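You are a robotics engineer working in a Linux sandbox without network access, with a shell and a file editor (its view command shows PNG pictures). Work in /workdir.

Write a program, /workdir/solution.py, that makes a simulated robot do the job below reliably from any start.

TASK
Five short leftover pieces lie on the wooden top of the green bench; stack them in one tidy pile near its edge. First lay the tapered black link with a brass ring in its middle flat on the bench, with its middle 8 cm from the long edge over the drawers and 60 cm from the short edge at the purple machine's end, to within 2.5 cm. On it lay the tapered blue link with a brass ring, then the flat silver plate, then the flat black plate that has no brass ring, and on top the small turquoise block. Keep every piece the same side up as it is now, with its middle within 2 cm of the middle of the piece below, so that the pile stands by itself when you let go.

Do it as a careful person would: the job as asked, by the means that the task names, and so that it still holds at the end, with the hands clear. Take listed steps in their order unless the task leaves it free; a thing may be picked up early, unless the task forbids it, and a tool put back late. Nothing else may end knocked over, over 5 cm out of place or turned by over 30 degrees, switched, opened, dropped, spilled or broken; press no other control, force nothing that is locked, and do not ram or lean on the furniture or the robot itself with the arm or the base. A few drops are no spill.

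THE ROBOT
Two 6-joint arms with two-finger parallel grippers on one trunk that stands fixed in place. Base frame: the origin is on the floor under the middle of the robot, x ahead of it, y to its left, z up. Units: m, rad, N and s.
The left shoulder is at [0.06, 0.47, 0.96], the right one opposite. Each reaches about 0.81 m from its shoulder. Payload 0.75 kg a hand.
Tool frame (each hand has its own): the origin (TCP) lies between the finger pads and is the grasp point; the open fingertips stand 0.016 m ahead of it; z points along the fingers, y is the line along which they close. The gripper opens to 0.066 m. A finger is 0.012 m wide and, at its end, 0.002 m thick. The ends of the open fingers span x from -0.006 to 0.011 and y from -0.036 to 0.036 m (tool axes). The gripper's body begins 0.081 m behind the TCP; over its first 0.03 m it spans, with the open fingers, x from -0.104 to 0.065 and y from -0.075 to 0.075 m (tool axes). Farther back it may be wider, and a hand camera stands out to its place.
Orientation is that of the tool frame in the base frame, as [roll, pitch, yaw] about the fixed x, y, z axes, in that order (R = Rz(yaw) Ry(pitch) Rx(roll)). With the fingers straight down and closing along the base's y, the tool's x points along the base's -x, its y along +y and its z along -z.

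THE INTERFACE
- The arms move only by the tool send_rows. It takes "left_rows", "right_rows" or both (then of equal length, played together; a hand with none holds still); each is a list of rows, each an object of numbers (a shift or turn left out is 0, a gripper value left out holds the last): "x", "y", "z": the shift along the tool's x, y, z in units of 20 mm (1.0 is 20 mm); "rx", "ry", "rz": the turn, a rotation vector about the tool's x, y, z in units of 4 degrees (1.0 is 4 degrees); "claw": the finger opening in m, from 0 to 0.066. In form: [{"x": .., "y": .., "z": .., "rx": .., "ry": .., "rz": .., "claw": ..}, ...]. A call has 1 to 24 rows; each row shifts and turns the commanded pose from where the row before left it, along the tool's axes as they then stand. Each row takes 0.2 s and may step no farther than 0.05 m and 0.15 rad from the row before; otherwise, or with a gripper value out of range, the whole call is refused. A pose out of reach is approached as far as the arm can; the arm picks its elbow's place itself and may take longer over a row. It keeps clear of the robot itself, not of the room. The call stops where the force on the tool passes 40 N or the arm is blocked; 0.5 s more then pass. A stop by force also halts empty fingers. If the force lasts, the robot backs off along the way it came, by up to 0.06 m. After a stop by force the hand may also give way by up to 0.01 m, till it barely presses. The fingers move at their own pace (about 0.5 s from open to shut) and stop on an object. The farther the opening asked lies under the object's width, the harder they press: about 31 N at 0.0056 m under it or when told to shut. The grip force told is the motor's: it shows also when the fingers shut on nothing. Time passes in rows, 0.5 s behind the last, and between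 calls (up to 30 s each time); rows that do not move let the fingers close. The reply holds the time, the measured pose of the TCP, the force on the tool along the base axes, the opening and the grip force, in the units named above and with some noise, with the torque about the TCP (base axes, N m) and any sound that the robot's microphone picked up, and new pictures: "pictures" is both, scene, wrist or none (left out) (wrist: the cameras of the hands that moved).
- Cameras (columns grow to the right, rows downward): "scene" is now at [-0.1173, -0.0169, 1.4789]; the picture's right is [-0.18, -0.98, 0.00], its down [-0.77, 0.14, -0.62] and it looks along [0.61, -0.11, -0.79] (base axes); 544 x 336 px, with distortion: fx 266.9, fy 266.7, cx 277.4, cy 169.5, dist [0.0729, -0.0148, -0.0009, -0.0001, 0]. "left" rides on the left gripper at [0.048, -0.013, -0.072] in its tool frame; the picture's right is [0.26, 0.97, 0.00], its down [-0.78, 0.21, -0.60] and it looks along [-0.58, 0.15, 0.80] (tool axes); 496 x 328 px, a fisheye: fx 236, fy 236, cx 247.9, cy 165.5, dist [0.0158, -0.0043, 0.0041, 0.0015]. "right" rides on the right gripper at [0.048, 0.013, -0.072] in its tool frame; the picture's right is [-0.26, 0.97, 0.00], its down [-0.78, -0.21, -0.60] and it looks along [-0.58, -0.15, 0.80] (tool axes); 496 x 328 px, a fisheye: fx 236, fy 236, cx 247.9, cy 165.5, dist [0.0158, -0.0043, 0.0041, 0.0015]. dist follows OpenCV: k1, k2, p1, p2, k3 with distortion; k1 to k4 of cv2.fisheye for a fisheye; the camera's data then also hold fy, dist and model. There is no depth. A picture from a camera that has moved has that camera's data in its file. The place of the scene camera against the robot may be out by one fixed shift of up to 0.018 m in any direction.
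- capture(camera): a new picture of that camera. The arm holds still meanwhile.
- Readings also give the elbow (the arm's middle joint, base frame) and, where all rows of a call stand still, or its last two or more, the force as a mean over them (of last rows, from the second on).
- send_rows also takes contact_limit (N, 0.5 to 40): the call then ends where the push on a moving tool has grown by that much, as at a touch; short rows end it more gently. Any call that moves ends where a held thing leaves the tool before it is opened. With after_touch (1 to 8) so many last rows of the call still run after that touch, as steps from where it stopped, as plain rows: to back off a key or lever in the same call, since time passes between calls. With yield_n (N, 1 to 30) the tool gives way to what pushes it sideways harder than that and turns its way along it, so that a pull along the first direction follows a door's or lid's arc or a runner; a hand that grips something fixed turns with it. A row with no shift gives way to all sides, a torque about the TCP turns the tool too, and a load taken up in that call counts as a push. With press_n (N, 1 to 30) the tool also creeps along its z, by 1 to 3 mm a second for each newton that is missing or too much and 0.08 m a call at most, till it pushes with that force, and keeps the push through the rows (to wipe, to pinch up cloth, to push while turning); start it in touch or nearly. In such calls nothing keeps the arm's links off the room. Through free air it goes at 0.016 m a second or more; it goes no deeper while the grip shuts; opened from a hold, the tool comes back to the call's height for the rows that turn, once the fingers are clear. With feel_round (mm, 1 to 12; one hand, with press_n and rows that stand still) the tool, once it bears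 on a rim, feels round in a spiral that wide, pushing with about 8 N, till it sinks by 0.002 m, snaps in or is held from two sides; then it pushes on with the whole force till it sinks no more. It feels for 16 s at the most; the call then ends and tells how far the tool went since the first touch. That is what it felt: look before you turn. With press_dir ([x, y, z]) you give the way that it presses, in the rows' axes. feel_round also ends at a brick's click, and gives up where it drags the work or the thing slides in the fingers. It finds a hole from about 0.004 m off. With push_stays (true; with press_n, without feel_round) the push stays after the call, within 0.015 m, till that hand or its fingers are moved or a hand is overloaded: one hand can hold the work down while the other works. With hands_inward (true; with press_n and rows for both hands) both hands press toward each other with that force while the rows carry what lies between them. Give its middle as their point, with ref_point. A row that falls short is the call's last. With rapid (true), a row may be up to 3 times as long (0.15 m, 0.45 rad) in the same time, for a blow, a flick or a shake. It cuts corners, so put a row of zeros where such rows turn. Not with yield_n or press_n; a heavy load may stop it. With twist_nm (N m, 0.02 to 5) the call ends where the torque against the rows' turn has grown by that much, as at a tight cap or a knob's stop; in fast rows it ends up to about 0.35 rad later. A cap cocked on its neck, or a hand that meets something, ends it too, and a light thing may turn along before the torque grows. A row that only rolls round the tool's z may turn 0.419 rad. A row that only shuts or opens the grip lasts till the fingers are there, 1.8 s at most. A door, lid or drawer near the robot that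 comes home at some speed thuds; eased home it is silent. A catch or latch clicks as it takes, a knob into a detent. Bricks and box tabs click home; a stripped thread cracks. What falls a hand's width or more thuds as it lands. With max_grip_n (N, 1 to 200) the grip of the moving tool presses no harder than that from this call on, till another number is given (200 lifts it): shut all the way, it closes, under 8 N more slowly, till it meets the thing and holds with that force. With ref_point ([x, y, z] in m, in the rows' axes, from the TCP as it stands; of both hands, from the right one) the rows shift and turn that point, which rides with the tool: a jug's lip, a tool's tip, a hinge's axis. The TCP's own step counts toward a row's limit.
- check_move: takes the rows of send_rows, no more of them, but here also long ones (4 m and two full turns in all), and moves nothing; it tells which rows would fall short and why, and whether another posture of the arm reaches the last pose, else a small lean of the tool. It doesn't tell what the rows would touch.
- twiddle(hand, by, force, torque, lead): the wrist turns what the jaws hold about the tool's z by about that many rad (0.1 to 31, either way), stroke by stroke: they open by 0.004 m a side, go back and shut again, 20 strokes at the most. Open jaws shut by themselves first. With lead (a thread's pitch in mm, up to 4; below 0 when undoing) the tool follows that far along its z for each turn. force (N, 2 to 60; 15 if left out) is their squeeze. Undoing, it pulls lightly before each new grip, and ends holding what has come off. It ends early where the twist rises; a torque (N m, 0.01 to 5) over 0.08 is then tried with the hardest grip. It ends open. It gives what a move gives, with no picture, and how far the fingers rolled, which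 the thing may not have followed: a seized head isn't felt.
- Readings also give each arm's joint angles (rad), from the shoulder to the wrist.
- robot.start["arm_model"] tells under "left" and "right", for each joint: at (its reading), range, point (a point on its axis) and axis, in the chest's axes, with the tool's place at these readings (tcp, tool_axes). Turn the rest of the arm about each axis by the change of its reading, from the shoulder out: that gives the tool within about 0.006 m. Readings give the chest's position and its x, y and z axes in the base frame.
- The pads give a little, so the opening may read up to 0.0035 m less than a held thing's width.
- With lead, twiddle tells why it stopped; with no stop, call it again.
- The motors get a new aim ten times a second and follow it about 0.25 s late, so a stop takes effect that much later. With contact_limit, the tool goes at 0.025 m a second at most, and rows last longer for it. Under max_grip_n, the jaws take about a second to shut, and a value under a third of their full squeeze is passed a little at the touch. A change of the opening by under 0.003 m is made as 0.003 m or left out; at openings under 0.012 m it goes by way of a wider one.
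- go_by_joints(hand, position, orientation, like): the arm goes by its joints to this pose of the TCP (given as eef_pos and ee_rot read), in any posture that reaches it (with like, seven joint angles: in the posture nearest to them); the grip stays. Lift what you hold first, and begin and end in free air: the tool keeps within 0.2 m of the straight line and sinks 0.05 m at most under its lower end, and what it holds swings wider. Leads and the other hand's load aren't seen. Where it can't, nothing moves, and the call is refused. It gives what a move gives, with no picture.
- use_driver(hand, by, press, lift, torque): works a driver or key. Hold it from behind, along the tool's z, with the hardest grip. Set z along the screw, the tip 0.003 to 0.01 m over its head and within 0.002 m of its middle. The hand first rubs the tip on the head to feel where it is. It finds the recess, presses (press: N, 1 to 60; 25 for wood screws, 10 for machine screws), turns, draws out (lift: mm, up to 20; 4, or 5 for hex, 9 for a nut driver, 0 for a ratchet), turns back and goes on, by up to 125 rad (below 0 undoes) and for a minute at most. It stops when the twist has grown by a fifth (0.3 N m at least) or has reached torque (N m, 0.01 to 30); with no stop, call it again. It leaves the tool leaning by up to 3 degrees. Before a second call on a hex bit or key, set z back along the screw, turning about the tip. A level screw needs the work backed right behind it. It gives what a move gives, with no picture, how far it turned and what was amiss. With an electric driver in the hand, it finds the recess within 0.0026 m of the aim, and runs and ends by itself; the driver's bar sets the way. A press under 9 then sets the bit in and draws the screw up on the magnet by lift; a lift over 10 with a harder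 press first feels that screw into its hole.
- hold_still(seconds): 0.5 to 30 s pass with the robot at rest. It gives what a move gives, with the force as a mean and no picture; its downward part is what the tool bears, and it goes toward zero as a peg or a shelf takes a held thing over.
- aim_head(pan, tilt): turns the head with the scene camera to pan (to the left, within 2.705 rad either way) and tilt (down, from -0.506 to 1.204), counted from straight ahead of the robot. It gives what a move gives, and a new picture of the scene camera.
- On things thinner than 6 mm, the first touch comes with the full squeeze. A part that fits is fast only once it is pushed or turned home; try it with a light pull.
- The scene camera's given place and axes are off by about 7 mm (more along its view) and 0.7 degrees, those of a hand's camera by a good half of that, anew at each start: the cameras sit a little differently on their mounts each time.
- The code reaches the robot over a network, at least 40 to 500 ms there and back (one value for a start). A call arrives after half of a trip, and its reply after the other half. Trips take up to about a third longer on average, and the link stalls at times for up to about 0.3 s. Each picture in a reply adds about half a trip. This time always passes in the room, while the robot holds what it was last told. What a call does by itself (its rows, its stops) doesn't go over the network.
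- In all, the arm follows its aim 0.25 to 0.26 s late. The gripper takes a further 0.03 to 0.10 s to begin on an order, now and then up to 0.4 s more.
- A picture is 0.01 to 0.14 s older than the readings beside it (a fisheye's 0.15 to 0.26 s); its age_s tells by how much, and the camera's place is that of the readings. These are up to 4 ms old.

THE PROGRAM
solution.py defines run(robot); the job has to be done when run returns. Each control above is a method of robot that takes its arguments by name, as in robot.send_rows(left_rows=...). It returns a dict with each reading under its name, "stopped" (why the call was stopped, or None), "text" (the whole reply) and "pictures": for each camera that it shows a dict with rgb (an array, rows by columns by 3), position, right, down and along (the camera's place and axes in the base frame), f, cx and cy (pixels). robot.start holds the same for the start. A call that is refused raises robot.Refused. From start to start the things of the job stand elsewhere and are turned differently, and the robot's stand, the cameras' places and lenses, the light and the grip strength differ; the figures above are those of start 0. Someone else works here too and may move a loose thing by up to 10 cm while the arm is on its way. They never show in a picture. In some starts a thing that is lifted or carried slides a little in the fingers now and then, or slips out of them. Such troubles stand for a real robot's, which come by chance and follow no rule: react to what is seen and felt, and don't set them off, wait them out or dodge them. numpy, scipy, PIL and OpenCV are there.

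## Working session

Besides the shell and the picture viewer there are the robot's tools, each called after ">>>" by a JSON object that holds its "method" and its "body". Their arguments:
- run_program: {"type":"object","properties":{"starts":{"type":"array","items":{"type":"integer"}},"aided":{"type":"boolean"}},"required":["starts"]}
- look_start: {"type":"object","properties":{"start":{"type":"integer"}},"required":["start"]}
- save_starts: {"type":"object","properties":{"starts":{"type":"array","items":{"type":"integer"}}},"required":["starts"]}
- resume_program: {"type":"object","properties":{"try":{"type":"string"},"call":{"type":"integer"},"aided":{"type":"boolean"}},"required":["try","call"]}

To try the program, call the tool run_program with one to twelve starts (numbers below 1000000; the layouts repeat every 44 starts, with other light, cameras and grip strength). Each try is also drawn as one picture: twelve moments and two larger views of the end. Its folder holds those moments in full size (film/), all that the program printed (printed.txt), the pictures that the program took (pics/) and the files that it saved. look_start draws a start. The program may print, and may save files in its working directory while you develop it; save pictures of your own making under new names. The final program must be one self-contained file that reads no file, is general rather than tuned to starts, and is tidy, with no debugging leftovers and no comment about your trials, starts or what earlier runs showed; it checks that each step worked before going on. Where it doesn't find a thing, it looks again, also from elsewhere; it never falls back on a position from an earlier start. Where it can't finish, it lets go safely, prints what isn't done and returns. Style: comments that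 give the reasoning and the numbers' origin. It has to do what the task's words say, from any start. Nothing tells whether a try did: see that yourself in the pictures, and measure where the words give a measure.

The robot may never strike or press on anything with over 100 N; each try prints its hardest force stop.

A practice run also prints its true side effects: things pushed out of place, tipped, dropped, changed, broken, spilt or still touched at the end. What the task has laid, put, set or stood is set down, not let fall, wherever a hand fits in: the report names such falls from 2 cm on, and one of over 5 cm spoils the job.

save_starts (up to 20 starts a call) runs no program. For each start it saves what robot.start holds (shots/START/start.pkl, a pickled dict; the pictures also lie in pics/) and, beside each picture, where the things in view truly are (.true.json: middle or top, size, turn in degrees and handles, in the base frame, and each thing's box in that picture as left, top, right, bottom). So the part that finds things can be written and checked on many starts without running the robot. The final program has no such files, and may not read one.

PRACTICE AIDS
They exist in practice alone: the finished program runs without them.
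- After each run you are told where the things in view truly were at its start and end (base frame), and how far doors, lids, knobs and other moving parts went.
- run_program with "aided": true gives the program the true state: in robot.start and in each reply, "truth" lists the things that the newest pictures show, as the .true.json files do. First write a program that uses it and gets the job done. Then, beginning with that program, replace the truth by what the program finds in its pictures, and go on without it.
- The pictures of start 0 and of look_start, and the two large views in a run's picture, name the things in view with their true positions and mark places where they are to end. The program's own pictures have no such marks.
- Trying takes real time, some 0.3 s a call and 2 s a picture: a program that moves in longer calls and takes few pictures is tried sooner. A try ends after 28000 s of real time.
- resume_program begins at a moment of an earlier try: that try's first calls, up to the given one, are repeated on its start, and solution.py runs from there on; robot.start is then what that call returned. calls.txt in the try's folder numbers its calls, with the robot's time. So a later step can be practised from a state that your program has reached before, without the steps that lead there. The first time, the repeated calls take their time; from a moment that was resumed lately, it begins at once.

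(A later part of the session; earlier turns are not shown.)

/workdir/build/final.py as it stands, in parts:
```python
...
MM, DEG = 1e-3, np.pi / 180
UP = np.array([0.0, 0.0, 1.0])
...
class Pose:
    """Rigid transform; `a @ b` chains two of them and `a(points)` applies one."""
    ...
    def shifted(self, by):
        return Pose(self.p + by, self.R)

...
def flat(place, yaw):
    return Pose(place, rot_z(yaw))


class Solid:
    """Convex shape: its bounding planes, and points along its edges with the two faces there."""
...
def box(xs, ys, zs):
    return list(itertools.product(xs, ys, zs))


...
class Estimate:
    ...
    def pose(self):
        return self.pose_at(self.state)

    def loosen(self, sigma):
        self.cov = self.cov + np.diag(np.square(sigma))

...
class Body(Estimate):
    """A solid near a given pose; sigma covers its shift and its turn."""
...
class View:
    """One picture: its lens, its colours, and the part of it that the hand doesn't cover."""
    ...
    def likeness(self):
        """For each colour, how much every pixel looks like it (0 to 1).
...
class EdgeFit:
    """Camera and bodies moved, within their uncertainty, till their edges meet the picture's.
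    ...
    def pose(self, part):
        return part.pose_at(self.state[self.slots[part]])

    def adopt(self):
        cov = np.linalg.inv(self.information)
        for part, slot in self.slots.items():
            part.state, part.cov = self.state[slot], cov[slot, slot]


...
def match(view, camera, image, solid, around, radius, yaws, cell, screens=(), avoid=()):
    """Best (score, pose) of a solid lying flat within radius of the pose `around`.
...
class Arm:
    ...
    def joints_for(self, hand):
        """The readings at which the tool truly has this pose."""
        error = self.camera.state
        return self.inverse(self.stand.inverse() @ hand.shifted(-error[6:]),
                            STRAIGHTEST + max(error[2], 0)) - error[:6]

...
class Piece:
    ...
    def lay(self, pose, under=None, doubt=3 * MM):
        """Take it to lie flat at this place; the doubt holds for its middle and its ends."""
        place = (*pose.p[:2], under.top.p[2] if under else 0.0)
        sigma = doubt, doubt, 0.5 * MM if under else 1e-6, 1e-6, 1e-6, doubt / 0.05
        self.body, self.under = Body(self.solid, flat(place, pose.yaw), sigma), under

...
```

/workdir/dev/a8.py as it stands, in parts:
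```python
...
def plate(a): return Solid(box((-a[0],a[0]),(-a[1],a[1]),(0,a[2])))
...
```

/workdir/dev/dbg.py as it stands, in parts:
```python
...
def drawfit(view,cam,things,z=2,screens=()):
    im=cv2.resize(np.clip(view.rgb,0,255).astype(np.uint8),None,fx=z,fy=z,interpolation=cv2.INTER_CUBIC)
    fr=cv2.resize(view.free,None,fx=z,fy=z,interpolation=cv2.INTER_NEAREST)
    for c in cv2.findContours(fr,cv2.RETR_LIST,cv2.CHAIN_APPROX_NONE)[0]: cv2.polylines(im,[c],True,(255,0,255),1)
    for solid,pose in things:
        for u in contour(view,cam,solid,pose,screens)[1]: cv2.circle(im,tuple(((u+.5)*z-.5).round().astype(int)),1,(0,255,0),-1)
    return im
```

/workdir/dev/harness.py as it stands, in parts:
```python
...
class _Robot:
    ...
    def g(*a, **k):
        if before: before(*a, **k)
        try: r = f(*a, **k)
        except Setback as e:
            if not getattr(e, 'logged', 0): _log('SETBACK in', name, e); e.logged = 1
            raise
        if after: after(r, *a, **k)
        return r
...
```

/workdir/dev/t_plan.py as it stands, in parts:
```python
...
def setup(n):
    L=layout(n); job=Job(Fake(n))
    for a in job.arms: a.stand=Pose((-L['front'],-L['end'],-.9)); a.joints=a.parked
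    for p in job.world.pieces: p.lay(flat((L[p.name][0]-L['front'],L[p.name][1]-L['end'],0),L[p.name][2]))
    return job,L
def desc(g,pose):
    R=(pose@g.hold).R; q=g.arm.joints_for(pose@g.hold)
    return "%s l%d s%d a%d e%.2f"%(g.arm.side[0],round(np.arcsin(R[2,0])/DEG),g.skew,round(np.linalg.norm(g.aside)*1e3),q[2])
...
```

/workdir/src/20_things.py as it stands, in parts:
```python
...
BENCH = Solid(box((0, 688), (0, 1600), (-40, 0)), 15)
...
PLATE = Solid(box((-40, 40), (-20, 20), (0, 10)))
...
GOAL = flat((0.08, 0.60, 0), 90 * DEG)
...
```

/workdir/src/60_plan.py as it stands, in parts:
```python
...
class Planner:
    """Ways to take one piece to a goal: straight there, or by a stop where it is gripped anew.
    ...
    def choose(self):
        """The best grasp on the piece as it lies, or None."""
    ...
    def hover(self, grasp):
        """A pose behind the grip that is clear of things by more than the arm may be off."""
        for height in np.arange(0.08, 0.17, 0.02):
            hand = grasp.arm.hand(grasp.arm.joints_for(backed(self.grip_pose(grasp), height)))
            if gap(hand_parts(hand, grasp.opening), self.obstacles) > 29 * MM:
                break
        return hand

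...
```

```bash
cd /workdir; grep "PICK\|SETBACK\|STOPPED" runs/009_start1/log.txt | cut -c1-150 | head -24; echo; grep "PICK\|SETBACK\|STOPPED" runs/009_start5/log.txt | cut -c1-150 | head -12
```

```text
 17 PICK black link right lean 12 skew 0 aside 0 q [0.94 0.48 1.49 0.15 1.01 2.44]
 57 PICK blue link left lean 12 skew 0 aside 0 q [-0.71 0.31 1.74 -0.19 0.97 -2.19]
 93 PICK blue link right lean 22 skew 0 aside 0 q [0.86 0.84 0.90 0.28 1.15 2.15]
112 SETBACK in pick the fingers didn't get round the blue link
120 PICK blue link right lean 22 skew 0 aside 0 q [0.87 0.87 0.89 0.26 1.18 2.13]
138 SETBACK in pick the fingers didn't get round the blue link
146 PICK blue link right lean 22 skew 0 aside 0 q [0.88 0.86 0.90 0.26 1.16 2.12]
163 STOPPED stopped in row 2 (right hand): the force on the tool passed its limit at 40 N (the readings are from after the stop); the commanded pose i
163 SETBACK in settle stopped in row 2 (right hand): the force on the tool passed its limit at 40 N (the readings are from after the stop); the comman
171 PICK blue link right lean 22 skew 0 aside 0 q [0.88 0.85 0.92 0.25 1.15 2.12]
188 SETBACK in pick the fingers didn't get round the blue link
196 PICK blue link right lean 22 skew 0 aside 0 q [0.88 0.85 0.92 0.25 1.15 2.12]
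216 STOPPED stopped in row 2 (right hand): the force on the tool passed its limit at 40 N (the readings are from after the stop); the commanded pose i
216 SETBACK in settle stopped in row 2 (right hand): the force on the tool passed its limit at 40 N (the readings are from after the stop); the comman
224 PICK blue link right lean 22 skew 0 aside 0 q [0.88 0.84 0.92 0.26 1.14 2.12]
241 STOPPED stopped in row 2 (right hand): the force on the tool passed its limit at 41 N (the readings are from after the stop); the commanded pose i
241 SETBACK in settle stopped in row 2 (right hand): the force on the tool passed its limit at 41 N (the readings are from after the stop); the comman
249 PICK blue link right lean 22 skew 0 aside 0 q [0.88 0.84 0.93 0.26 1.14 2.12]
266 STOPPED stopped in row 2 (right hand): the force on the tool passed its limit at 40 N (the readings are from after the stop); the commanded pose i
266 SETBACK in settle stopped in row 2 (right hand): the force on the tool passed its limit at 40 N (the readings are from after the stop); the comman
274 PICK blue link right lean 22 skew 0 aside 0 q [0.88 0.84 0.93 0.25 1.13 2.12]
295 STOPPED stopped in row 2 (right hand): the force on the tool passed its limit at 41 N (the readings are from after the stop); the commanded pose i
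295 SETBACK in settle stopped in row 2 (right hand): the force on the tool passed its limit at 41 N (the readings are from after the stop); the comman
303 PICK blue link right lean 22 skew 0 aside 4 q [0.87 0.85 0.91 0.26 1.15 2.11]

 16 PICK black link left lean 22 skew 0 aside 0 q [-0.68 0.94 0.75 -0.32 1.22 -2.17]
 53 PICK blue link left lean -0 skew 0 aside 0 q [-0.57 0.50 1.45 -0.06 1.18 -2.10]
 91 PICK silver plate right lean 12 skew 0 aside 7 q [0.57 0.98 0.64 0.18 1.41 2.13]
111 STOPPED stopped in row 2 (right hand): the force on the tool passed its limit at 40 N (the readings are from after the stop); the commanded pose i
111 SETBACK in settle stopped in row 2 (right hand): the force on the tool passed its limit at 40 N (the readings are from after the stop); the comman
120 PICK silver plate right lean 12 skew 0 aside 7 q [0.56 0.95 0.70 0.15 1.35 2.13]
139 STOPPED stopped in row 2 (right hand): the force on the tool passed its limit at 40 N (the readings are from after the stop); the commanded pose i
139 SETBACK in settle stopped in row 2 (right hand): the force on the tool passed its limit at 40 N (the readings are from after the stop); the comman
148 PICK silver plate right lean 12 skew 0 aside 7 q [0.56 0.95 0.70 0.15 1.35 2.13]
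167 STOPPED stopped in row 2 (right hand): the force on the tool passed its limit at 40 N (the readings are from after the stop); the commanded pose i
167 SETBACK in settle stopped in row 2 (right hand): the force on the tool passed its limit at 40 N (the readings are from after the stop); the comman
176 PICK silver plate right lean 12 skew 0 aside 7 q [0.56 0.95 0.70 0.15 1.35 2.13]
```

```bash
cd /workdir; ls -la runs/008_start3 runs/009_start6 | head -30; ls runs/009_start0/pics | head -8; cat runs/009_start0/printed.txt; head -3 runs/009_start0/calls.txt; awk '($1>=57 && $1<=112)' runs/009_start1/log.txt | cut -c1-330
```

```text
runs/008_start3:
total 1692
drwxr-xr-x  4 agent agent    4096 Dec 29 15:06 .
drwxr-xr-x 24 agent agent    4096 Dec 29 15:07 ..
-rw-r--r--  1 agent agent    4499 Jan  1  1970 calls.txt
drwxr-xr-x  2 agent agent    4096 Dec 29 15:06 film
-rw-r--r--  1 agent agent 1614075 Jan  1  1970 film.png
-rw-r--r--  1 agent agent   11563 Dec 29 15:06 log.txt
drwxr-xr-x  2 agent agent    4096 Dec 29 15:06 pics
-rw-r--r--  1 agent agent      59 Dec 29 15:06 printed.txt
-rw-r--r--  1 agent agent   69836 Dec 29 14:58 solution.py

runs/009_start6:
total 1696
drwxr-xr-x  4 agent agent    4096 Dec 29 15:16 .
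drwxr-xr-x 24 agent agent    4096 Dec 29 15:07 ..
-rw-r--r--  1 agent agent    4547 Jan  1  1970 calls.txt
drwxr-xr-x  2 agent agent    4096 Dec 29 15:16 film
-rw-r--r--  1 agent agent 1618068 Jan  1  1970 film.png
-rw-r--r--  1 agent agent   11783 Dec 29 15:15 log.txt
drwxr-xr-x  2 agent agent    4096 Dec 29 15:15 pics
-rw-r--r--  1 agent agent      60 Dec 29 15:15 printed.txt
-rw-r--r--  1 agent agent   69836 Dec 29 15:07 solution.py
000_left.json
000_left.png
000_right.json
000_right.png
000_scene.json
000_scene.png
007_left.json
007_left.png
Setback: the blue link isn't where it was
Setback: the silver plate doesn't come to rest at its place
The pile stands.
1 1.4 s send_rows
2 3.7 s send_rows
3 8.6 s send_rows
 57 SURVEY blal[81 601 0] 90 err[-1.7 -1.5 0.0] 2.9 | blul[39 784 -0] 90 err[-0.6 -0.5 -0.0] 0.2 | silp[183 350 0] 89 err[0.0 -0.4 0.0] -0.5 | blap[259 887 0] 1 err[-0.6 -0.7 0.0] 1.1 | turb[304 715 -0] 90 err[-0.6 -0.5 -0.0] -0.2 lost [] clutter 1
 57 PICK blue link left lean 12 skew 0 aside 0 q [-0.71 0.31 1.74 -0.19 0.97 -2.19]
 58   grip 56 -> 55.9 hand [-63.4 1292.3 223.7]
 63 look l hand[34 809 103] moved[-8.4 3.4 2.6][-0.3 0.9 -1.9] :: blul[39 784 0] 90 err[-0.8 -0.8 0.0] -0.2
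 64   settle miss [-1.1 -0.7 1.3] [-0.1 -0.2 -0.2] lag [-4 -27 -7 -1 0 5]
 65 look l hand[39 793 43] moved[0.8 2.0 -2.0][-0.4 0.7 0.6] :: blul[39 784 0] 90 err[-1.3 -0.8 0.0] 0.2
 66   settle miss [0.1 -0.2 -1.0] [-0.0 0.2 0.3] lag [-5 -27 -7 -1 -2 5]
 68 look l hand[37 786 19] moved[-0.6 -0.0 -1.0][-0.2 -0.1 0.1] :: blul[38 784 0] 90 err[-1.7 -0.7 0.0] 0.3
 70   settle miss [-0.5 0.1 -1.4] [0.2 0.4 0.1] lag [-3 -27 -14 1 -1 -2]
 71   grip 0 -> 34.8 hand [38.4 786.3 18.6]
 72 PUT skew 0
 73   load state [-0.1 -0.1 0.1] [0.4 -0.4 0.3] open 34.8
 73 look l hand[38 787 46] moved[0.1 -0.3 0.6][-0.1 -0.1 -0.0] LOAD[37.4 784.9 27.4] tilt[0.6 0.1] err[-1.6 -1.2 -0.6] -0.1 TILT1 :: 
 75   carried to [136 630 16] 90
 76   load state [-0.0 -0.2 4.9] [0.9 -0.7 -0.9] open 34.7
 76 look l hand[139 635 45] moved[2.1 1.5 0.8][-0.5 -0.2 -0.4] LOAD[139.0 631.5 21.5] tilt[-0.0 -0.3] err[-2.0 -1.5 0.5] 0.1 :: blal[80 600 0] 87 err[-2.7 -1.8 0.0] 0.4
 79   settle miss [0.2 -0.1 1.0] [-0.1 -0.1 -0.2] lag [-5 -52 -20 1 -3 3]
 82   touch miss [0.5 0.4 0.0] F [10.4, -13.7, 13.5]
 83   load state [0.1 -0.1 4.4] [0.8 -0.0 -0.9] open 34.7
 83 look l hand[81 604 39] moved[-0.1 0.1 -0.1][0.0 0.1 0.1] LOAD[80.6 600.4 16.4] tilt[-1.2 0.4] err[-2.3 -0.5 0.4] -0.2 TILT1 :: 
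 84   grip 56 -> 55.8 hand [80.7 604.2 36.9]
 86 look l hand[87 619 107] moved[4.7 3.0 15.9][-1.2 -1.5 0.8] :: blul[95 597 16] 99^ err[4.8 0.4 15.7] 0.9
 93 SURVEY blal[93 598 0] 87 err[3.5 0.7 0.0] -10.6 | blul[94 598 16] 99^ err[3.8 0.9 15.6] -179.2 | silp[183 350 0] 89 err[0.1 -0.2 0.0] -0.5 | blap[260 887 0] 1 err[-0.4 -0.5 0.0] 1.2 | turb[304 716 -0] 90 err[-0.8 -0.5 -0.0] -0.1 lost [] clutter 2
 93 PICK blue link right lean 22 skew 0 aside 0 q [0.86 0.84 0.90 0.28 1.15 2.15]
 94   grip 56 -> 56.1 hand [-70.8 -97.1 227.0]
 99 look r hand[100 560 118] moved[1.5 -1.0 12.8][3.3 -0.0 -3.0] :: blul[93 600 15] 98^ err[2.6 3.3 15.4] 0.3 | silp[187 348 -0] 90 err[3.8 -1.7 -0.0] -0.0
100   settle miss [1.2 0.1 -2.7] [-0.2 0.0 -0.1] lag [-0 -42 -16 3 -4 -1]
101 look r hand[100 589 60] moved[4.1 1.9 3.0][0.3 -0.6 -0.2] :: blul[94 598 15] 98^ err[4.5 1.3 15.2] -0.0
104   settle miss [0.4 0.9 0.7] [0.1 -0.1 0.1] lag [-0 -52 -16 3 -4 -2]
106 look r hand[99 594 46] moved[1.2 0.0 0.3][-0.2 0.1 -0.3] :: blul[96 597 15] 97^ err[5.7 0.3 15.1] -0.5
112   settle miss [1.3 1.5 10.6] [0.9 -0.4 -0.3] lag [-0 -52 -16 17 69 23]
112 SETBACK in pick the fingers didn't get round the blue link
```

```bash
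cd /workdir; awk '($1>=91 && $1<=112)' runs/009_start5/log.txt | cut -c1-300; ls runs/009_start5/pics | sed -n 40,60p | tr '\n' ' '
```

```text
 91 SURVEY blal[79 601 0] 90 err[-3.3 -2.1 0.0] -0.4 | blul[79 600 16] 89^ err[-2.2 -2.3 -0.1] 0.3 | silp[185 363 -0] 90 err[-1.4 -2.3 -0.0] -0.2 | blap[180 793 -0] 1 err[-1.1 -1.8 -0.0] 1.3 | turb[197 664 -0] 89 err[-2.3 -2.5 -0.0] -1.2 lost [] clutter 1
 91 PICK silver plate right lean 12 skew 0 aside 7 q [0.57 0.98 0.64 0.18 1.41 2.13]
 92   grip 60 -> 60.1 hand [-115.6 -213.4 230.8]
 98 look r hand[174 344 118] moved[-3.3 5.0 0.3][0.3 2.1 1.8] :: silp[183 363 0] 90 err[-2.7 -2.4 0.0] 0.0
100   settle miss [-0.3 -0.1 -3.2] [-0.1 0.3 -0.2] lag [-3 -29 -21 4 -7 1]
101 look r hand[176 359 35] moved[0.3 2.4 0.7][0.0 -0.1 0.4] :: silp[183 362 0] 90 err[-3.2 -2.8 0.0] 0.3
107   settle miss [0.4 0.5 2.2] [0.2 -0.1 -0.2] lag [-4 -26 -11 4 -3 4]
109 look r hand[177 357 34] moved[-0.6 -0.0 0.3][-0.1 -0.1 0.1] :: silp[183 362 0] 90 err[-3.1 -2.6 0.0] 0.4
111 STOPPED stopped in row 2 (right hand): the force on the tool passed its limit at 40 N (the readings are from after the stop); the commanded pose is now the measured one
111 SETBACK in settle stopped in row 2 (right hand): the force on the tool passed its limit at 40 N (the readings are from after the stop); the commanded pose is now the measured one
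112   grip 60 -> 60.1 hand [177.1 357.5 34.4]
088_left.png 091_left.json 091_left.png 099_left.json 099_left.png 103_left.json 103_left.png 112_scene.json 112_scene.png 121_right.json 121_right.png 124_right.json 124_right.png 133_right.json 133_right.png 146_scene.json 146_scene.png 154_right.json 154_right.png 156_right.json 156_right.png 
```

```bash
cd /workdir; ls runs/009_start5/pics | grep "^\(09\|10\|11\).*png" | tr '\n' ' '; ls runs/009_start5/film; python3 - <<'EOF'
import cv2, numpy as np, glob
f=sorted(glob.glob('runs/009_start5/pics/*_right.png'))
print(f[:12])
EOF
```

```text
091_left.png 099_left.png 103_left.png 112_scene.png 00_0s.png
01_70s.png
02_118s.png
03_213s.png
04_373s.png
05_533s.png
06_644s.png
07_805s.png
08_967s.png
09_1177s.png
10_1287s.png
11_1394s.png
['runs/009_start5/pics/000_right.png', 'runs/009_start5/pics/016_right.png', 'runs/009_start5/pics/121_right.png', 'runs/009_start5/pics/124_right.png', 'runs/009_start5/pics/133_right.png', 'runs/009_start5/pics/154_right.png', 'runs/009_start5/pics/156_right.png', 'runs/009_start5/pics/165_right.png', 'runs/009_start5/pics/186_right.png', 'runs/009_start5/pics/188_right.png', 'runs/009_start5/pics/196_right.png', 'runs/009_start5/pics/217_right.png']
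```

View /workdir/runs/009_start5/film.png

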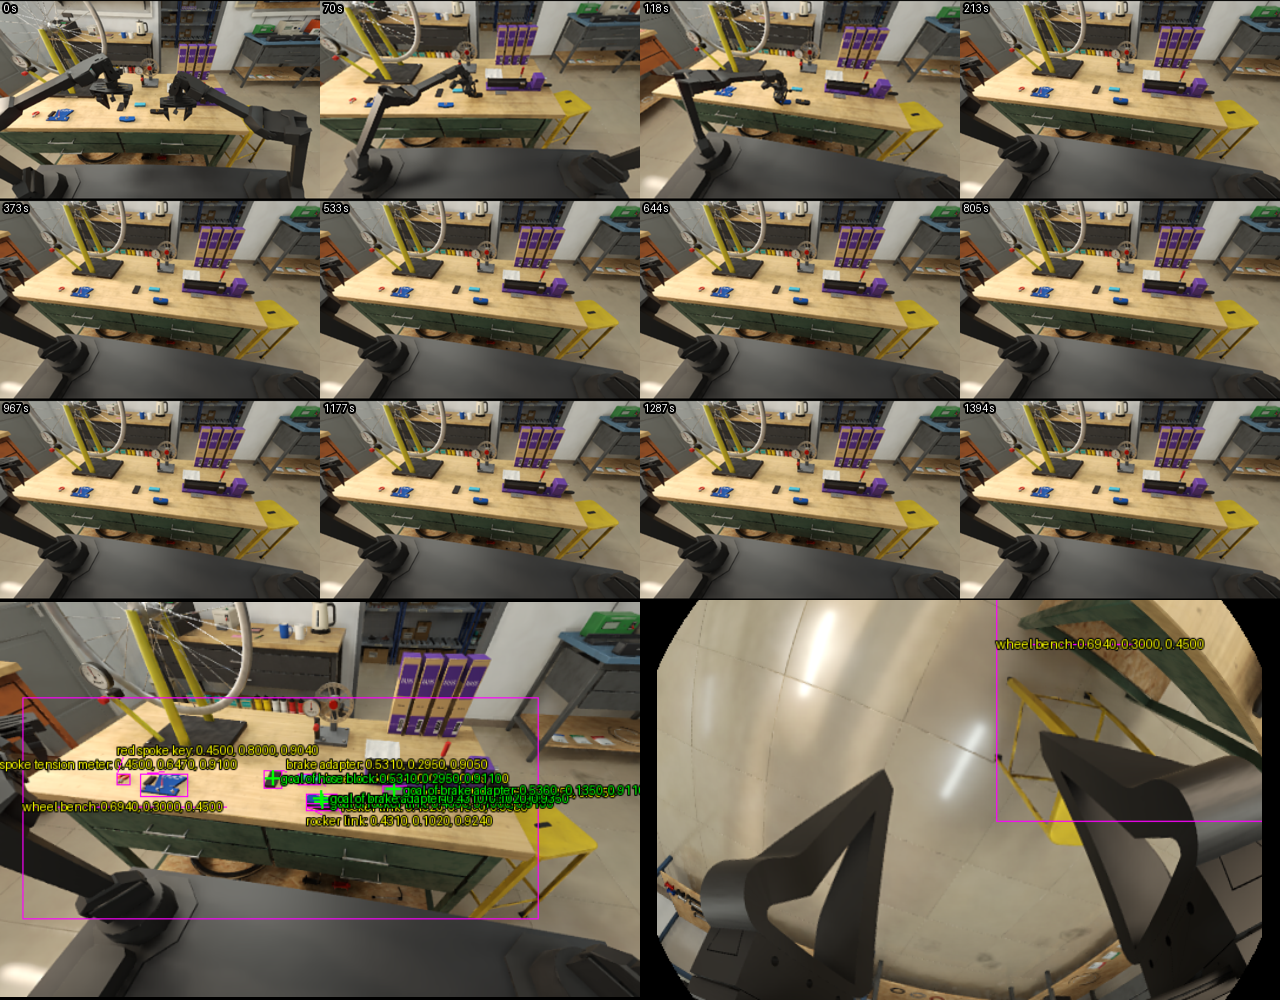

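```bash
cd /workdir; python3 - <<'EOF'
import cv2, numpy as np
ims=[cv2.resize(cv2.imread('runs/009_start5/pics/%s_right.png'%n),None,fx=1.6,fy=1.6,interpolation=cv2.INTER_CUBIC) for n in ('121','133')]
cv2.imwrite('pics/a.png',np.hstack(ims))
EOF
```

```text
(no output)
```

View /workdir/pics/a.png

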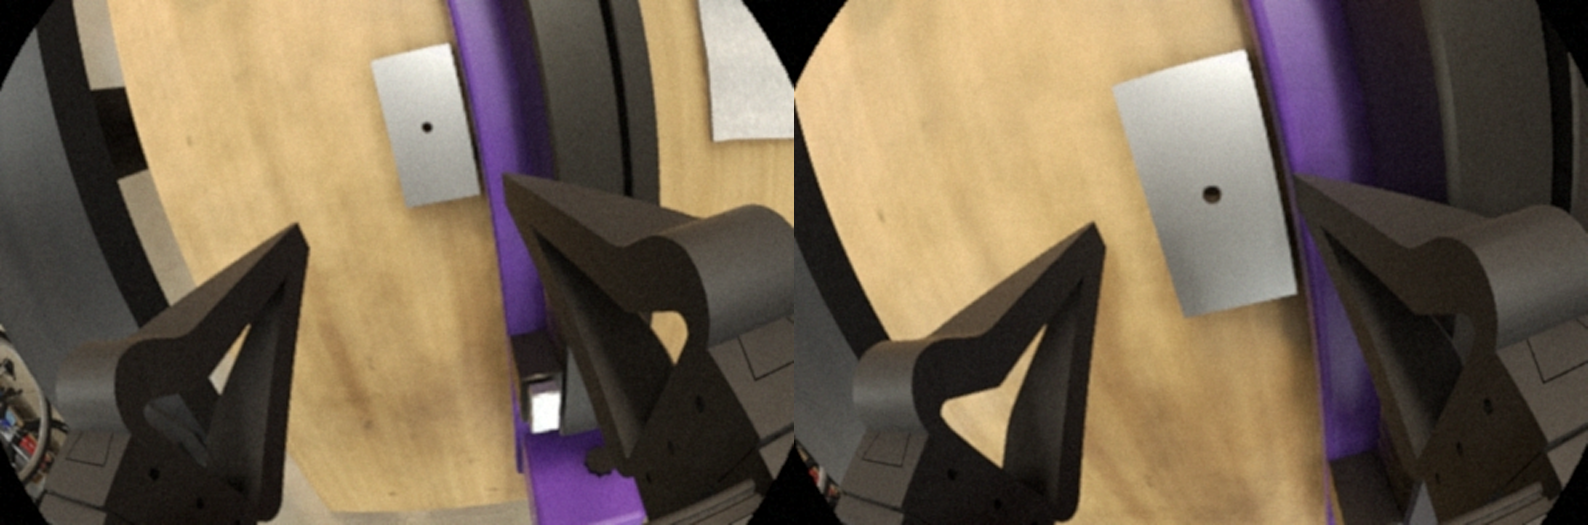

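```bash
cd /workdir
ls runs/009_start0/pics | grep png | tr '\n' ' '; cat runs/009_start5/pics/133_right.json; cat dev/dbg.py dev/t_h.py dev/truth.py
```

```text
000_left.png 000_right.png 000_scene.png 007_left.png 014_right.png 016_scene.png 017_scene.png 018_scene.png 028_right.png 031_right.png 036_right.png 041_right.png 044_right.png 050_right.png 054_right.png 063_scene.png 071_left.png 073_left.png 084_scene.png 091_left.png 094_left.png 103_left.png 107_left.png 111_left.png 116_left.png 120_left.png 128_scene.png 135_right.png 137_right.png 140_right.png 145_right.png 148_right.png 160_right.png 172_right.png 179_right.png 181_right.png 184_right.png 194_right.png 197_right.png 204_scene.png 211_left.png 214_left.png 217_left.png 226_left.png 229_left.png 236_left.png 240_left.png 247_scene.png 253_right.png 255_right.png 262_right.png 269_right.png 272_right.png 279_right.png 282_right.png 289_scene.png 295_left.png 302_left.png 306_left.png 310_left.png 313_left.png 324_left.png 327_left.png 334_scene.png 340_left.png 342_left.png 350_left.png 354_left.png 357_left.png 364_left.png 372_left.png 376_left.png 382_scene.png {"position": [0.5403, -0.1077, 1.0137], "right": [0.9596, -0.2815, -0.0042], "down": [-0.2556, -0.8771, 0.4066], "along": [-0.1182, -0.3891, -0.9136], "f": 236.0, "cx": 247.9, "cy": 165.5, "fy": 236.0, "dist": [0.0158, -0.0043, 0.0041, 0.0015], "model": "fisheye", "age_s": 0.158}import sys; sys.path.insert(0,'/workdir/build'); import final as S; from final import *
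def drawfit(view,cam,things,z=2,screens=()):
    im=cv2.resize(np.clip(view.rgb,0,255).astype(np.uint8),None,fx=z,fy=z,interpolation=cv2.INTER_CUBIC)
    fr=cv2.resize(view.free,None,fx=z,fy=z,interpolation=cv2.INTER_NEAREST)
    for c in cv2.findContours(fr,cv2.RETR_LIST,cv2.CHAIN_APPROX_NONE)[0]: cv2.polylines(im,[c],True,(255,0,255),1)
    for solid,pose in things:
        for u in contour(view,cam,solid,pose,screens)[1]: cv2.circle(im,tuple(((u+.5)*z-.5).round().astype(int)),1,(0,255,0),-1)
    return im
import pickle,glob; from dbg import *
class Fake:
    def __init__(s,LOG): s.H=[e['r'] for e in LOG if e['tag']=='head']
    def aim_head(s,pan,tilt): return min(s.H,key=lambda r:abs(r['head pan, tilt'][0]-pan))
B=[Solid(box(*s) if len(s)==3 else s,5) for s in eval(sys.argv[1])]; C=np.array(eval(sys.argv[2]))*MM; R=int(sys.argv[3]); ims=[]
for s in (0,11,13,17,7,5):
    LOG=pickle.load(open(f'runs/004_start{s}/log.pkl','rb')); w=World(Fake(LOG)); V=w.find_bench(); v=V[int(sys.argv[4]) if len(sys.argv)>4 else 0]; w.told=v.told; cam=w.head.pose
    rgb=w.robot.aim_head([0,.55,-.5][V.index(v)],0)['pictures']['scene']['rgb']
    z=600/(2*R); c=v.pixels(cam.inverse()(C[None]))[0][0]
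    M=np.array([[z,0,300-z*c[0]],[0,z,300-z*c[1]]]); im=cv2.warpAffine(rgb,M,(600,600),flags=cv2.INTER_CUBIC)
    for b,col in zip(B,[(0,255,0),(0,255,255),(255,0,255),(255,0,0),(0,0,255),(255,255,0)]):
        for u in v.pixels(cam.inverse()(b.points))[0]: cv2.circle(im,tuple(((u-c)*z+300).round().astype(int).tolist()),1,col,-1)
    ims.append(im)
cv2.imwrite('pics/a.png',np.vstack([np.hstack(ims[:3]),np.hstack(ims[3:])])[...,::-1])
import json,pickle,numpy as np
def layout(s):
    th={}
    for c in ['scene','left','right']:
        for t in json.load(open(f'/workdir/shots/{s}/pics/000_{c}.true.json'))['things']:
            th[(t['name'],tuple(t['centre']))]=t
    return label(th.values())
def label(things):
    things=list(things)
    b=[t for t in things if t['name']=='wheel bench'][0]
    out={'front':b['centre'][0]-0.344,'end':b['centre'][1]-0.8}
    links=sorted([t for t in things if t['name']=='rocker link'],key=lambda t:t['centre'][1])
    for k,t in zip(('black link','blue link'),links): out[k]=(*t['centre'][:2],np.radians(t['yaw']))
    for t in things:
        if t['name']=='brake adapter': out['silver plate' if abs(t['yaw']-90)<20 else 'black plate']=(*t['centre'][:2],np.radians(t['yaw']))
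        if t['name']=='hose block': out['turquoise block']=(*t['centre'][:2],np.radians(t['yaw']))
    return out
```

```bash
cd /workdir; cat > dev/show.py <<'EOF'
import sys, cv2, numpy as np
run=sys.argv[1]; z=float(sys.argv[2]); cols=int(sys.argv[3])
ims=[cv2.resize(cv2.imread('runs/%s/pics/%s.png'%(run,n)),(int(496*z),int(328*z)),interpolation=cv2.INTER_CUBIC) for n in sys.argv[4:]]
while len(ims)%cols: ims.append(ims[0]*0)
cv2.imwrite('pics/a.png',np.vstack([np.hstack(ims[i:i+cols]) for i in range(0,len(ims),cols)]))
EOF
python3 dev/show.py 009_start0 1.5 2 313_left 324_left 327_left 148_right
```

```text
(no output)
```

View /workdir/pics/a.png

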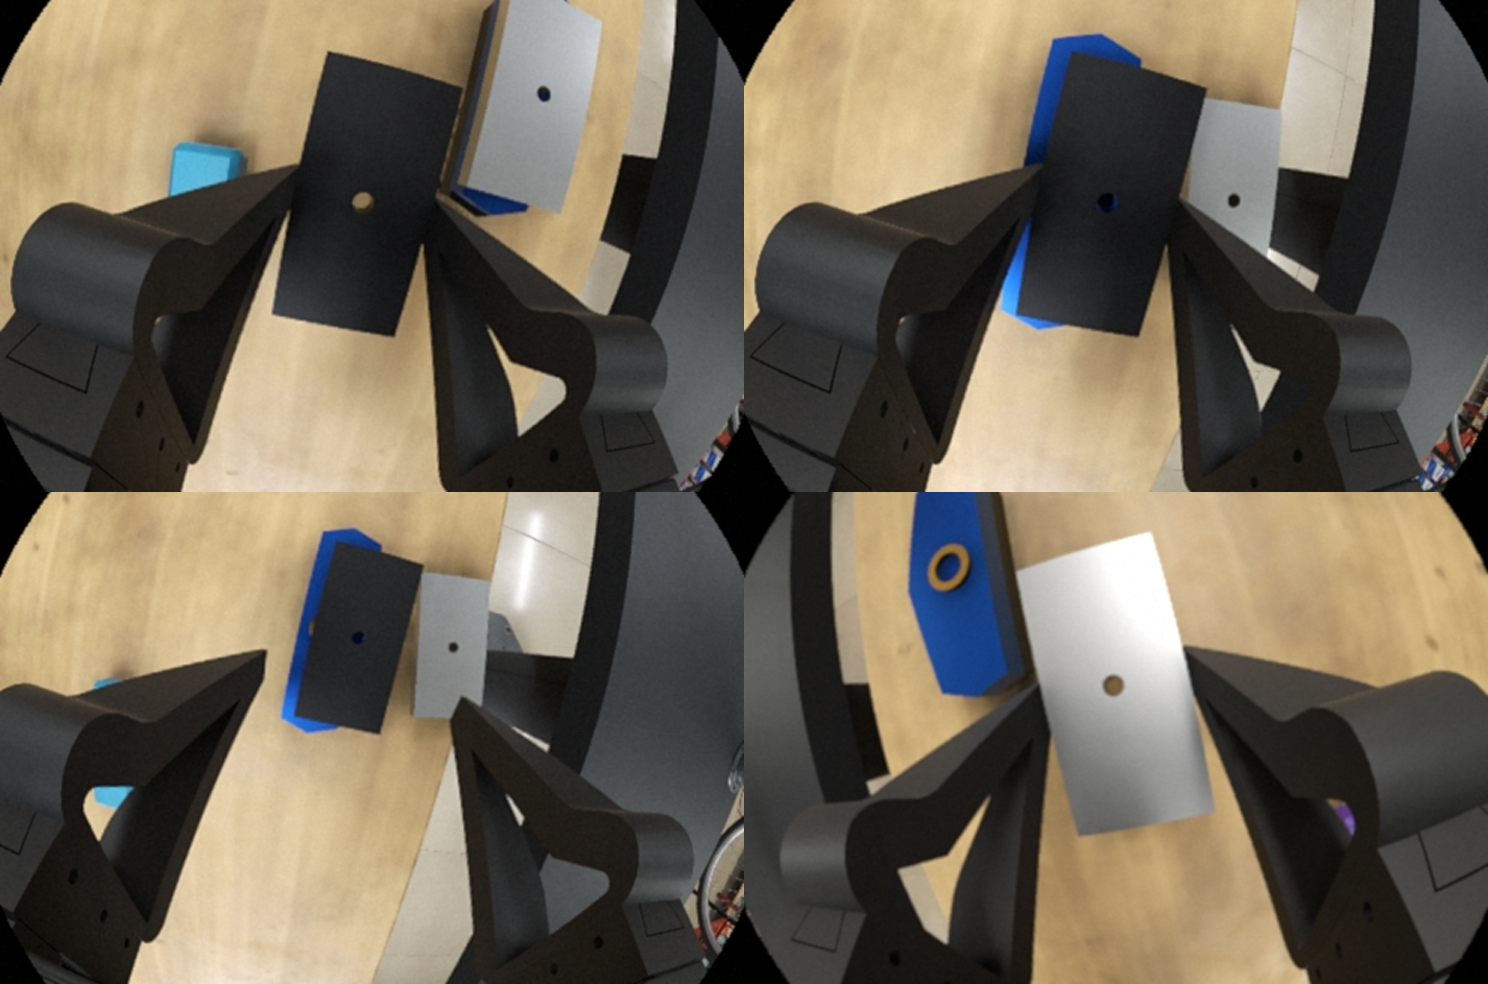

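```bash
cd /workdir; cat > dev/t_foot.py <<'EOF'
import json; from dbg import *
def load(run,n):
    j=json.load(open(f'runs/{run}/pics/{n}.json')); j['rgb']=cv2.imread(f'runs/{run}/pics/{n}.png')[...,::-1].copy(); return View(j)
run='009_start5'; F=np.array([.35,-.5,.9]); plate=flat(np.array([.536,-.135,.9])-F,np.pi/2)
B=[Solid(box(*s),3) for s in eval(sys.argv[1])]; ims=[]
for n in ('121_right','133_right'):
    v=load(run,n); cam=Body(None,v.told.shifted(-F),[.02]*3+[.06]*3)
    sc,p=match(v,cam.pose,v.likeness['silver'],PLATE,plate,.06,np.pi/2+np.arange(-12,13,3)*DEG,MM)
    cam.state[:3]=plate.p-p.p
    b=Body(PLATE,plate); f=EdgeFit(v,cam,[b],(10,8,5,3,2)); f.adopt(); cam.loosen([.01]*3+[.03]*3)
    f=EdgeFit(v,cam,[b,Body(BENCH,Pose())],(12,8,5,3,2,1.5)); f.adopt(); print(sc,f.support.values(),cam.pose.p,cam.state)
    ims.append(drawfit(v,cam.pose,[(PLATE,plate),(BENCH,Pose())]+[(s,Pose()) for s in B],3)[:,500:1400])
cv2.imwrite('pics/a.png',np.hstack(ims)[...,::-1])
EOF
PYTHONPATH=$PYTHONPATH:dev python3 dev/t_foot.py "[((215,305),(70,470),(0,12)),((240,280),(150,462),(0,68))]"
```

```text
0.8135201 dict_values([np.float64(1.0), np.float64(0.4507042253521127)]) [0.19437484 0.37819571 0.20519973] [ 0.00337484 -0.00280429  0.00809973  0.01051349  0.04782459  0.03027332]
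0.7851656 dict_values([np.float64(1.0), np.float64(0.6086956521739131)]) [0.19246175 0.39176809 0.12181074] [ 0.00216175 -0.00053191  0.00811074  0.00365444  0.04683516  0.02132194]
```

View /workdir/pics/a.png

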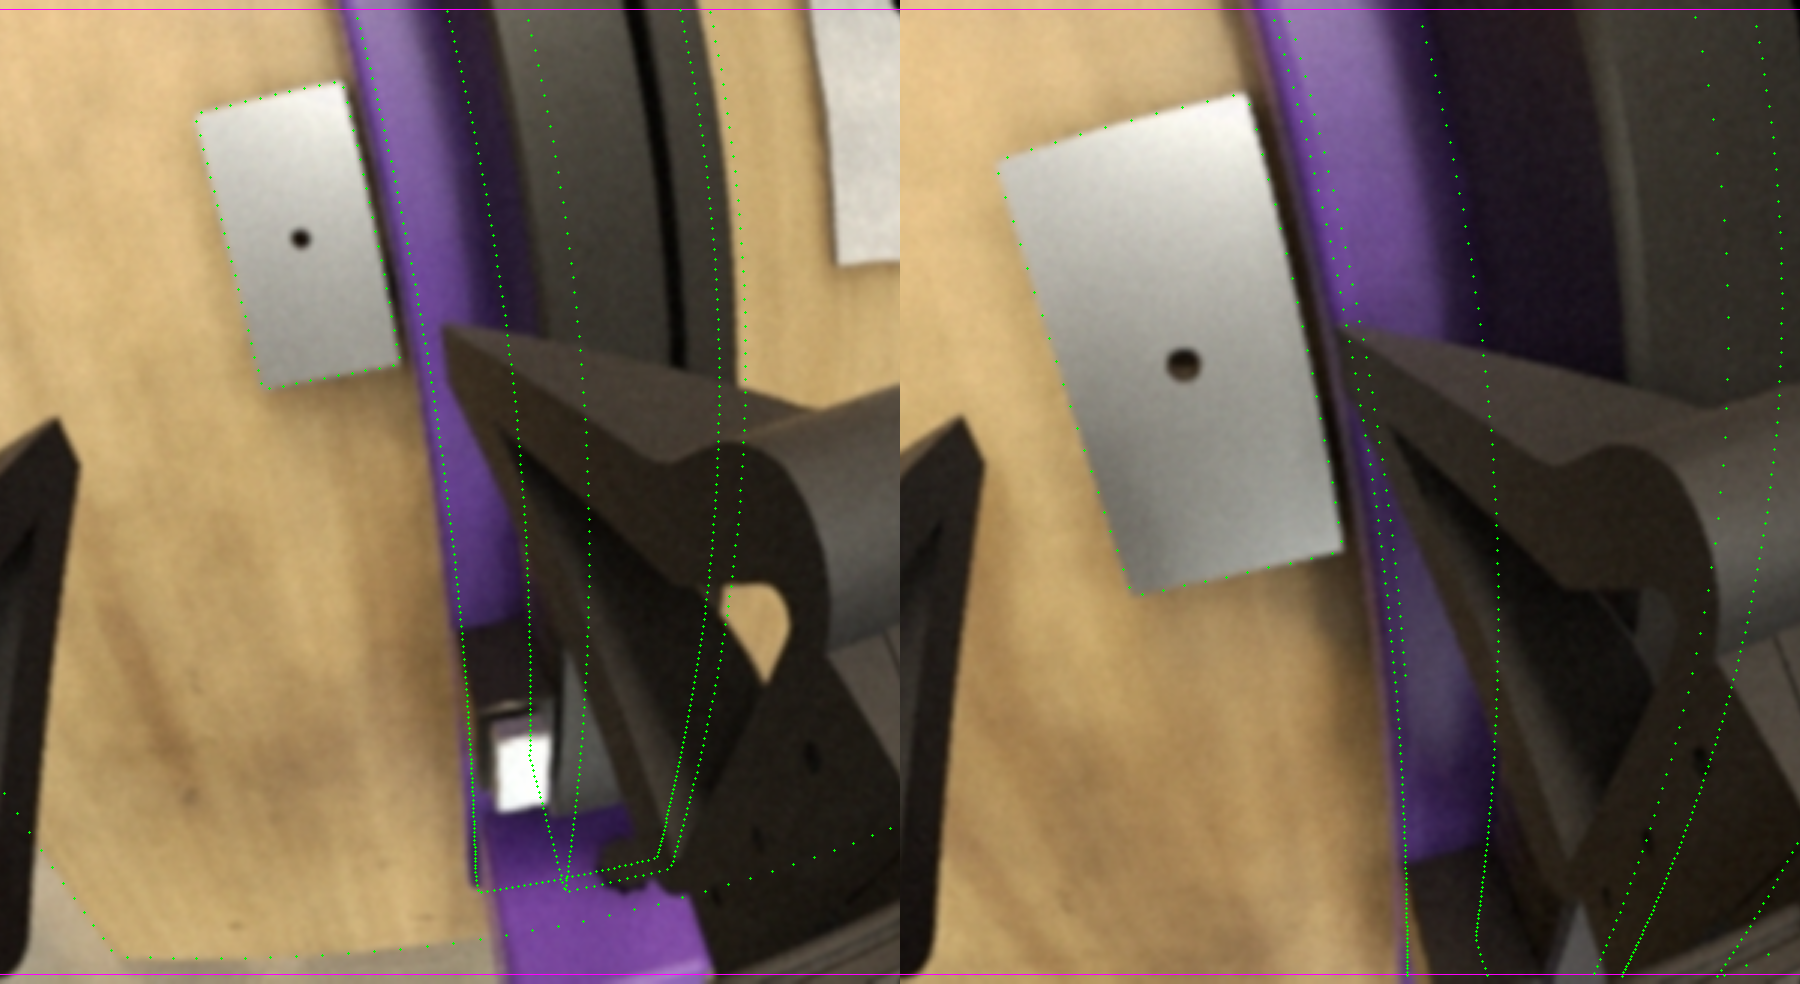

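```bash
cd /workdir; grep "settle\|REFUSED\|PICK" runs/009_start0/log.txt | sed 's/settle miss//' | cut -c1-110; grep "PICK" runs/009_start6/log.txt; awk '($1>=250 && $1<=269)' runs/009_start0/log.txt | grep look | cut -c1-200
```

```text
 15 PICK black link right lean 35 skew 0 aside 0 q [0.63 1.05 0.62 0.54 1.14 2.05]
 23    [0.6 0.3 -1.4] [-0.1 -0.1 0.1] lag [-3 -41 -9 2 -8 -3]
 26    [-0.4 0.4 -0.8] [-0.1 -0.0 -0.0] lag [-3 -41 -9 3 -8 1]
 29    [-0.0 0.2 -0.0] [-0.2 -0.1 0.1] lag [-3 -41 -10 2 -7 1]
 36    [-0.1 -0.4 1.3] [0.0 -0.2 0.2] lag [-3 -54 -8 2 -7 4]
 49 PICK blue link left lean 22 skew 0 aside 0 q [-0.31 0.70 1.17 -0.40 1.17 -1.75]
 56    [-0.8 0.3 2.7] [0.1 -0.3 0.1] lag [-2 -23 -15 3 -8 2]
 65 PICK blue link left lean 22 skew 0 aside 0 q [-0.41 0.60 1.33 -0.43 1.01 -1.95]
 72    [-0.7 -0.3 -0.6] [-0.1 0.1 -0.1] lag [-4 -23 -21 4 -4 6]
 79    [0.9 -1.2 1.0] [-0.0 -0.1 -0.1] lag [-2 -28 -15 3 -6 3]
 82    [-0.5 -0.4 -0.5] [0.1 0.2 0.2] lag [-3 -28 -15 3 -5 1]
 89    [-0.3 0.2 -1.0] [-0.1 -0.0 -0.1] lag [-2 -46 -21 2 -3 1]
103 PICK silver plate right lean 30 skew 0 aside 0 q [0.41 0.48 1.58 0.62 0.98 1.64]
110    [0.6 0.2 0.1] [-0.2 -0.2 -0.0] lag [-2 -27 -12 3 -1 1]
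112    [-0.5 0.3 -0.9] [-0.2 0.4 -0.3] lag [-2 -27 -12 1 -2 1]
115    [-0.9 0.3 -0.4] [-0.1 0.1 -0.0] lag [-2 -27 -13 3 -1 0]
125    [-0.7 -0.5 -0.2] [-0.4 -0.2 0.4] lag [-2 -52 -13 3 -5 -2]
135    [-0.6 -0.3 -0.6] [-0.0 -0.2 0.0] lag [-2 -50 -12 3 -5 -8]
145    [0.8 -0.5 -0.6] [-0.0 -0.1 -0.3] lag [-2 -51 -19 3 -5 -8]
159    [-0.5 0.8 0.9] [0.2 0.2 -0.2] lag [-5 -45 -17 2 -1 -3]
172 PICK blue link left lean 22 skew 0 aside 7 q [-0.84 0.73 1.12 -0.36 1.01 -2.24]
180    [-0.8 0.8 0.2] [-0.0 -0.1 -0.1] lag [-3 -23 -14 3 -4 5]
182    [0.6 0.1 0.7] [0.2 -0.2 -0.2] lag [-2 -23 -14 3 -4 5]
189    [-1.1 -0.6 -0.2] [-0.0 0.1 -0.3] lag [-3 -28 -14 3 -3 -0]
198    [-0.2 -0.3 0.8] [0.1 -0.1 -0.0] lag [-3 -50 -12 3 -7 1]
211 PICK silver plate right lean 30 skew 0 aside 0 q [0.50 0.55 1.47 0.59 0.97 1.77]
218    [1.6 -0.5 -0.0] [0.1 -0.2 -0.5] lag [-2 -27 -17 2 2 -3]
223    [0.8 0.7 -0.0] [-0.0 -0.1 0.1] lag [-2 -33 -12 2 -0 1]
229    [0.1 -0.6 -0.8] [-0.3 0.2 0.0] lag [-2 -38 -11 3 -0 0]
237    [-0.6 0.2 -1.2] [-0.3 0.1 0.1] lag [-2 -47 -16 3 -2 -9]
250 PICK black plate left lean 22 skew 0 aside 0 q [-0.11 0.82 0.98 -0.09 1.70 -0.14]
261    [-3.2 -1.0 -2.0] [0.1 0.5 -0.2] lag [-3 -23 -96 1 78 -12]
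264    [1.0 -0.5 0.2] [-0.1 -0.3 -0.2] lag [-3 -23 -96 2 79 -12]
267    [-0.6 0.4 0.1] [0.1 0.1 0.2] lag [-3 -9 -98 2 80 -26]
279    [0.4 0.6 -0.3] [0.1 0.1 0.1] lag [14 14 -83 22 60 -59]
292 PICK turquoise block left lean 35 skew 0 aside 0 q [-0.48 1.00 0.75 -0.63 1.12 -1.94]
299    [0.1 2.3 -2.4] [0.5 0.2 0.0] lag [-4 -41 -13 2 -8 -2]
305    [1.0 -0.1 -0.7] [-0.1 -0.1 0.2] lag [-4 -42 -13 3 -8 -4]
308    [-1.3 0.5 -0.3] [-0.0 0.1 -0.2] lag [-5 -42 -22 3 -3 -4]
316    [0.5 0.6 0.4] [-0.0 0.1 0.0] lag [-4 -43 -22 1 -3 -10]
325    [-0.3 -0.0 0.1] [-0.4 0.1 -0.3] lag [-4 -47 -17 4 -2 -6]
 16 PICK black link left lean 12 skew 0 aside 0 q [-0.92 0.82 0.94 -0.13 1.22 -2.46]
 32 PICK black link left lean -0 skew 0 aside 0 q [-0.82 0.76 1.03 0.02 1.36 -2.29]
 67 PICK blue link left lean 0 skew 0 aside 4 q [-0.45 0.65 1.21 0.02 1.29 1.15]
107 PICK silver plate right lean -45 skew 0 aside 4 q [0.42 0.75 1.26 0.89 0.97 -1.61]
139 PICK black plate left lean 12 skew 0 aside 0 q [-0.45 0.55 1.38 -0.07 1.41 -0.40]
175 PICK turquoise block left lean -45 skew 20 aside 0 q [-0.44 1.07 0.65 -0.66 0.93 1.10]
256 look l hand[174 1009 111] moved[-2.2 6.0 -1.4][-0.2 0.3 -0.4] :: blap[149 1000 -0] 0 err[-0.1 0.1 -0.0] 0.2
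262 look l hand[158 998 35] moved[-0.2 -1.2 0.2][0.1 -0.5 -0.1] :: blap[149 1000 -0] 0 err[0.1 0.2 -0.0] 0.0
266 look l hand[141 1002 31] moved[-0.9 0.3 -0.2][0.1 -0.0 0.3] :: blap[148 1000 0] 0 err[-0.7 0.5 0.0] 0.2
```

```bash
cd /workdir; cat dev/t_plan.py; python3 - <<'EOF'
import pickle, numpy as np
s=pickle.load(open('shots/0/start.pkl','rb'))
m=s['arm_model']['left']; print(m['range'], m['at'])
EOF
```

```text
import pickle,time; from dbg import *; from truth import layout
np.set_printoptions(precision=2,suppress=True,linewidth=170)
class Fake:
    def __init__(s,n): s.start=pickle.load(open(f'/workdir/shots/{n}/start.pkl','rb'))
def setup(n):
    L=layout(n); job=Job(Fake(n))
    for a in job.arms: a.stand=Pose((-L['front'],-L['end'],-.9)); a.joints=a.parked
    for p in job.world.pieces: p.lay(flat((L[p.name][0]-L['front'],L[p.name][1]-L['end'],0),L[p.name][2]))
    return job,L
def desc(g,pose):
    R=(pose@g.hold).R; q=g.arm.joints_for(pose@g.hold)
    return "%s l%d s%d a%d e%.2f"%(g.arm.side[0],round(np.arcsin(R[2,0])/DEG),g.skew,round(np.linalg.norm(g.aside)*1e3),q[2])
def simulate(job,out,gaps=None):
    def move(piece,goal):
        t=time.time(); pl=Planner(job.world,job.arms,piece,goal); g=pl.choose()
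        if not g: out.append(f'{piece.name}:NONE({time.time()-t:.0f}s)'); return False
        c,place=pl.onward(g,piece.pose); d=desc(g,piece.pose)
        tag='' if goal and place.apart(goal)<1e-3 else ' STOP(%.2f,%.2f)'%tuple(place.p[:2])
        out.append(f'{piece.name[:3]}{piece.name.split()[1][0]} {d}>{desc(g,place).split()[-1]}{tag} turn{round(pl._turn(g,piece.pose,place)/DEG)} c{c:.1f} {time.time()-t:.0f}s')
        if gaps is not None: gaps(job,pl,g,place)
        piece.body=None; piece.lay(place,job.world.support_at(place.p)); return True
    job.move=move
    try:
        for _ in range(8):
            if not job.step(): return True
    except Setback as e: out.append('FAIL '+str(e))
if __name__=='__main__':
  for n in map(int,sys.argv[1:]):
    job,L=setup(n); out=[]; simulate(job,out)
    print(n,'f%.2f e%.2f'%(L['front'],L['end']),' | '.join(out),flush=True)
[[-3.05433, 3.05433], [-1.81514, 1.22173], [0.0, 0.0], [0.03491, 3.10669], [-3.05433, 3.05433], [-1.8326, 2.19911], [-3.05433, 3.05433]] [0.69255, 0.0672, 0.0, 1.45002, 0.00035, 1.63572, 0.69115]
```

```bash
cd /workdir; cat > /tmp/t.py <<'EOF'
from t_plan import *
job,L=setup(0); p=job.world.pieces[3]
for i in range(3): job.world.pieces[i].lay(GOAL, job.world.pieces[i-1] if i else None)
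pl=Planner(job.world,job.arms,p,job.world.pieces[2].top); g=pl.choose(); h=pl.hover(g)
print(desc(g,p.pose), g.arm.joints_for(h), g.arm.joints_for(h.shifted(.07*UP)))
EOF
PYTHONPATH=$PYTHONPATH:dev python3 /tmp/t.py
```

```text
l l22 s0 a0 e0.92 [-0.13  1.04  0.3  -0.06  2.19 -0.15] [-0.13  0.93  0.25 -0.07  2.34 -0.16]
```

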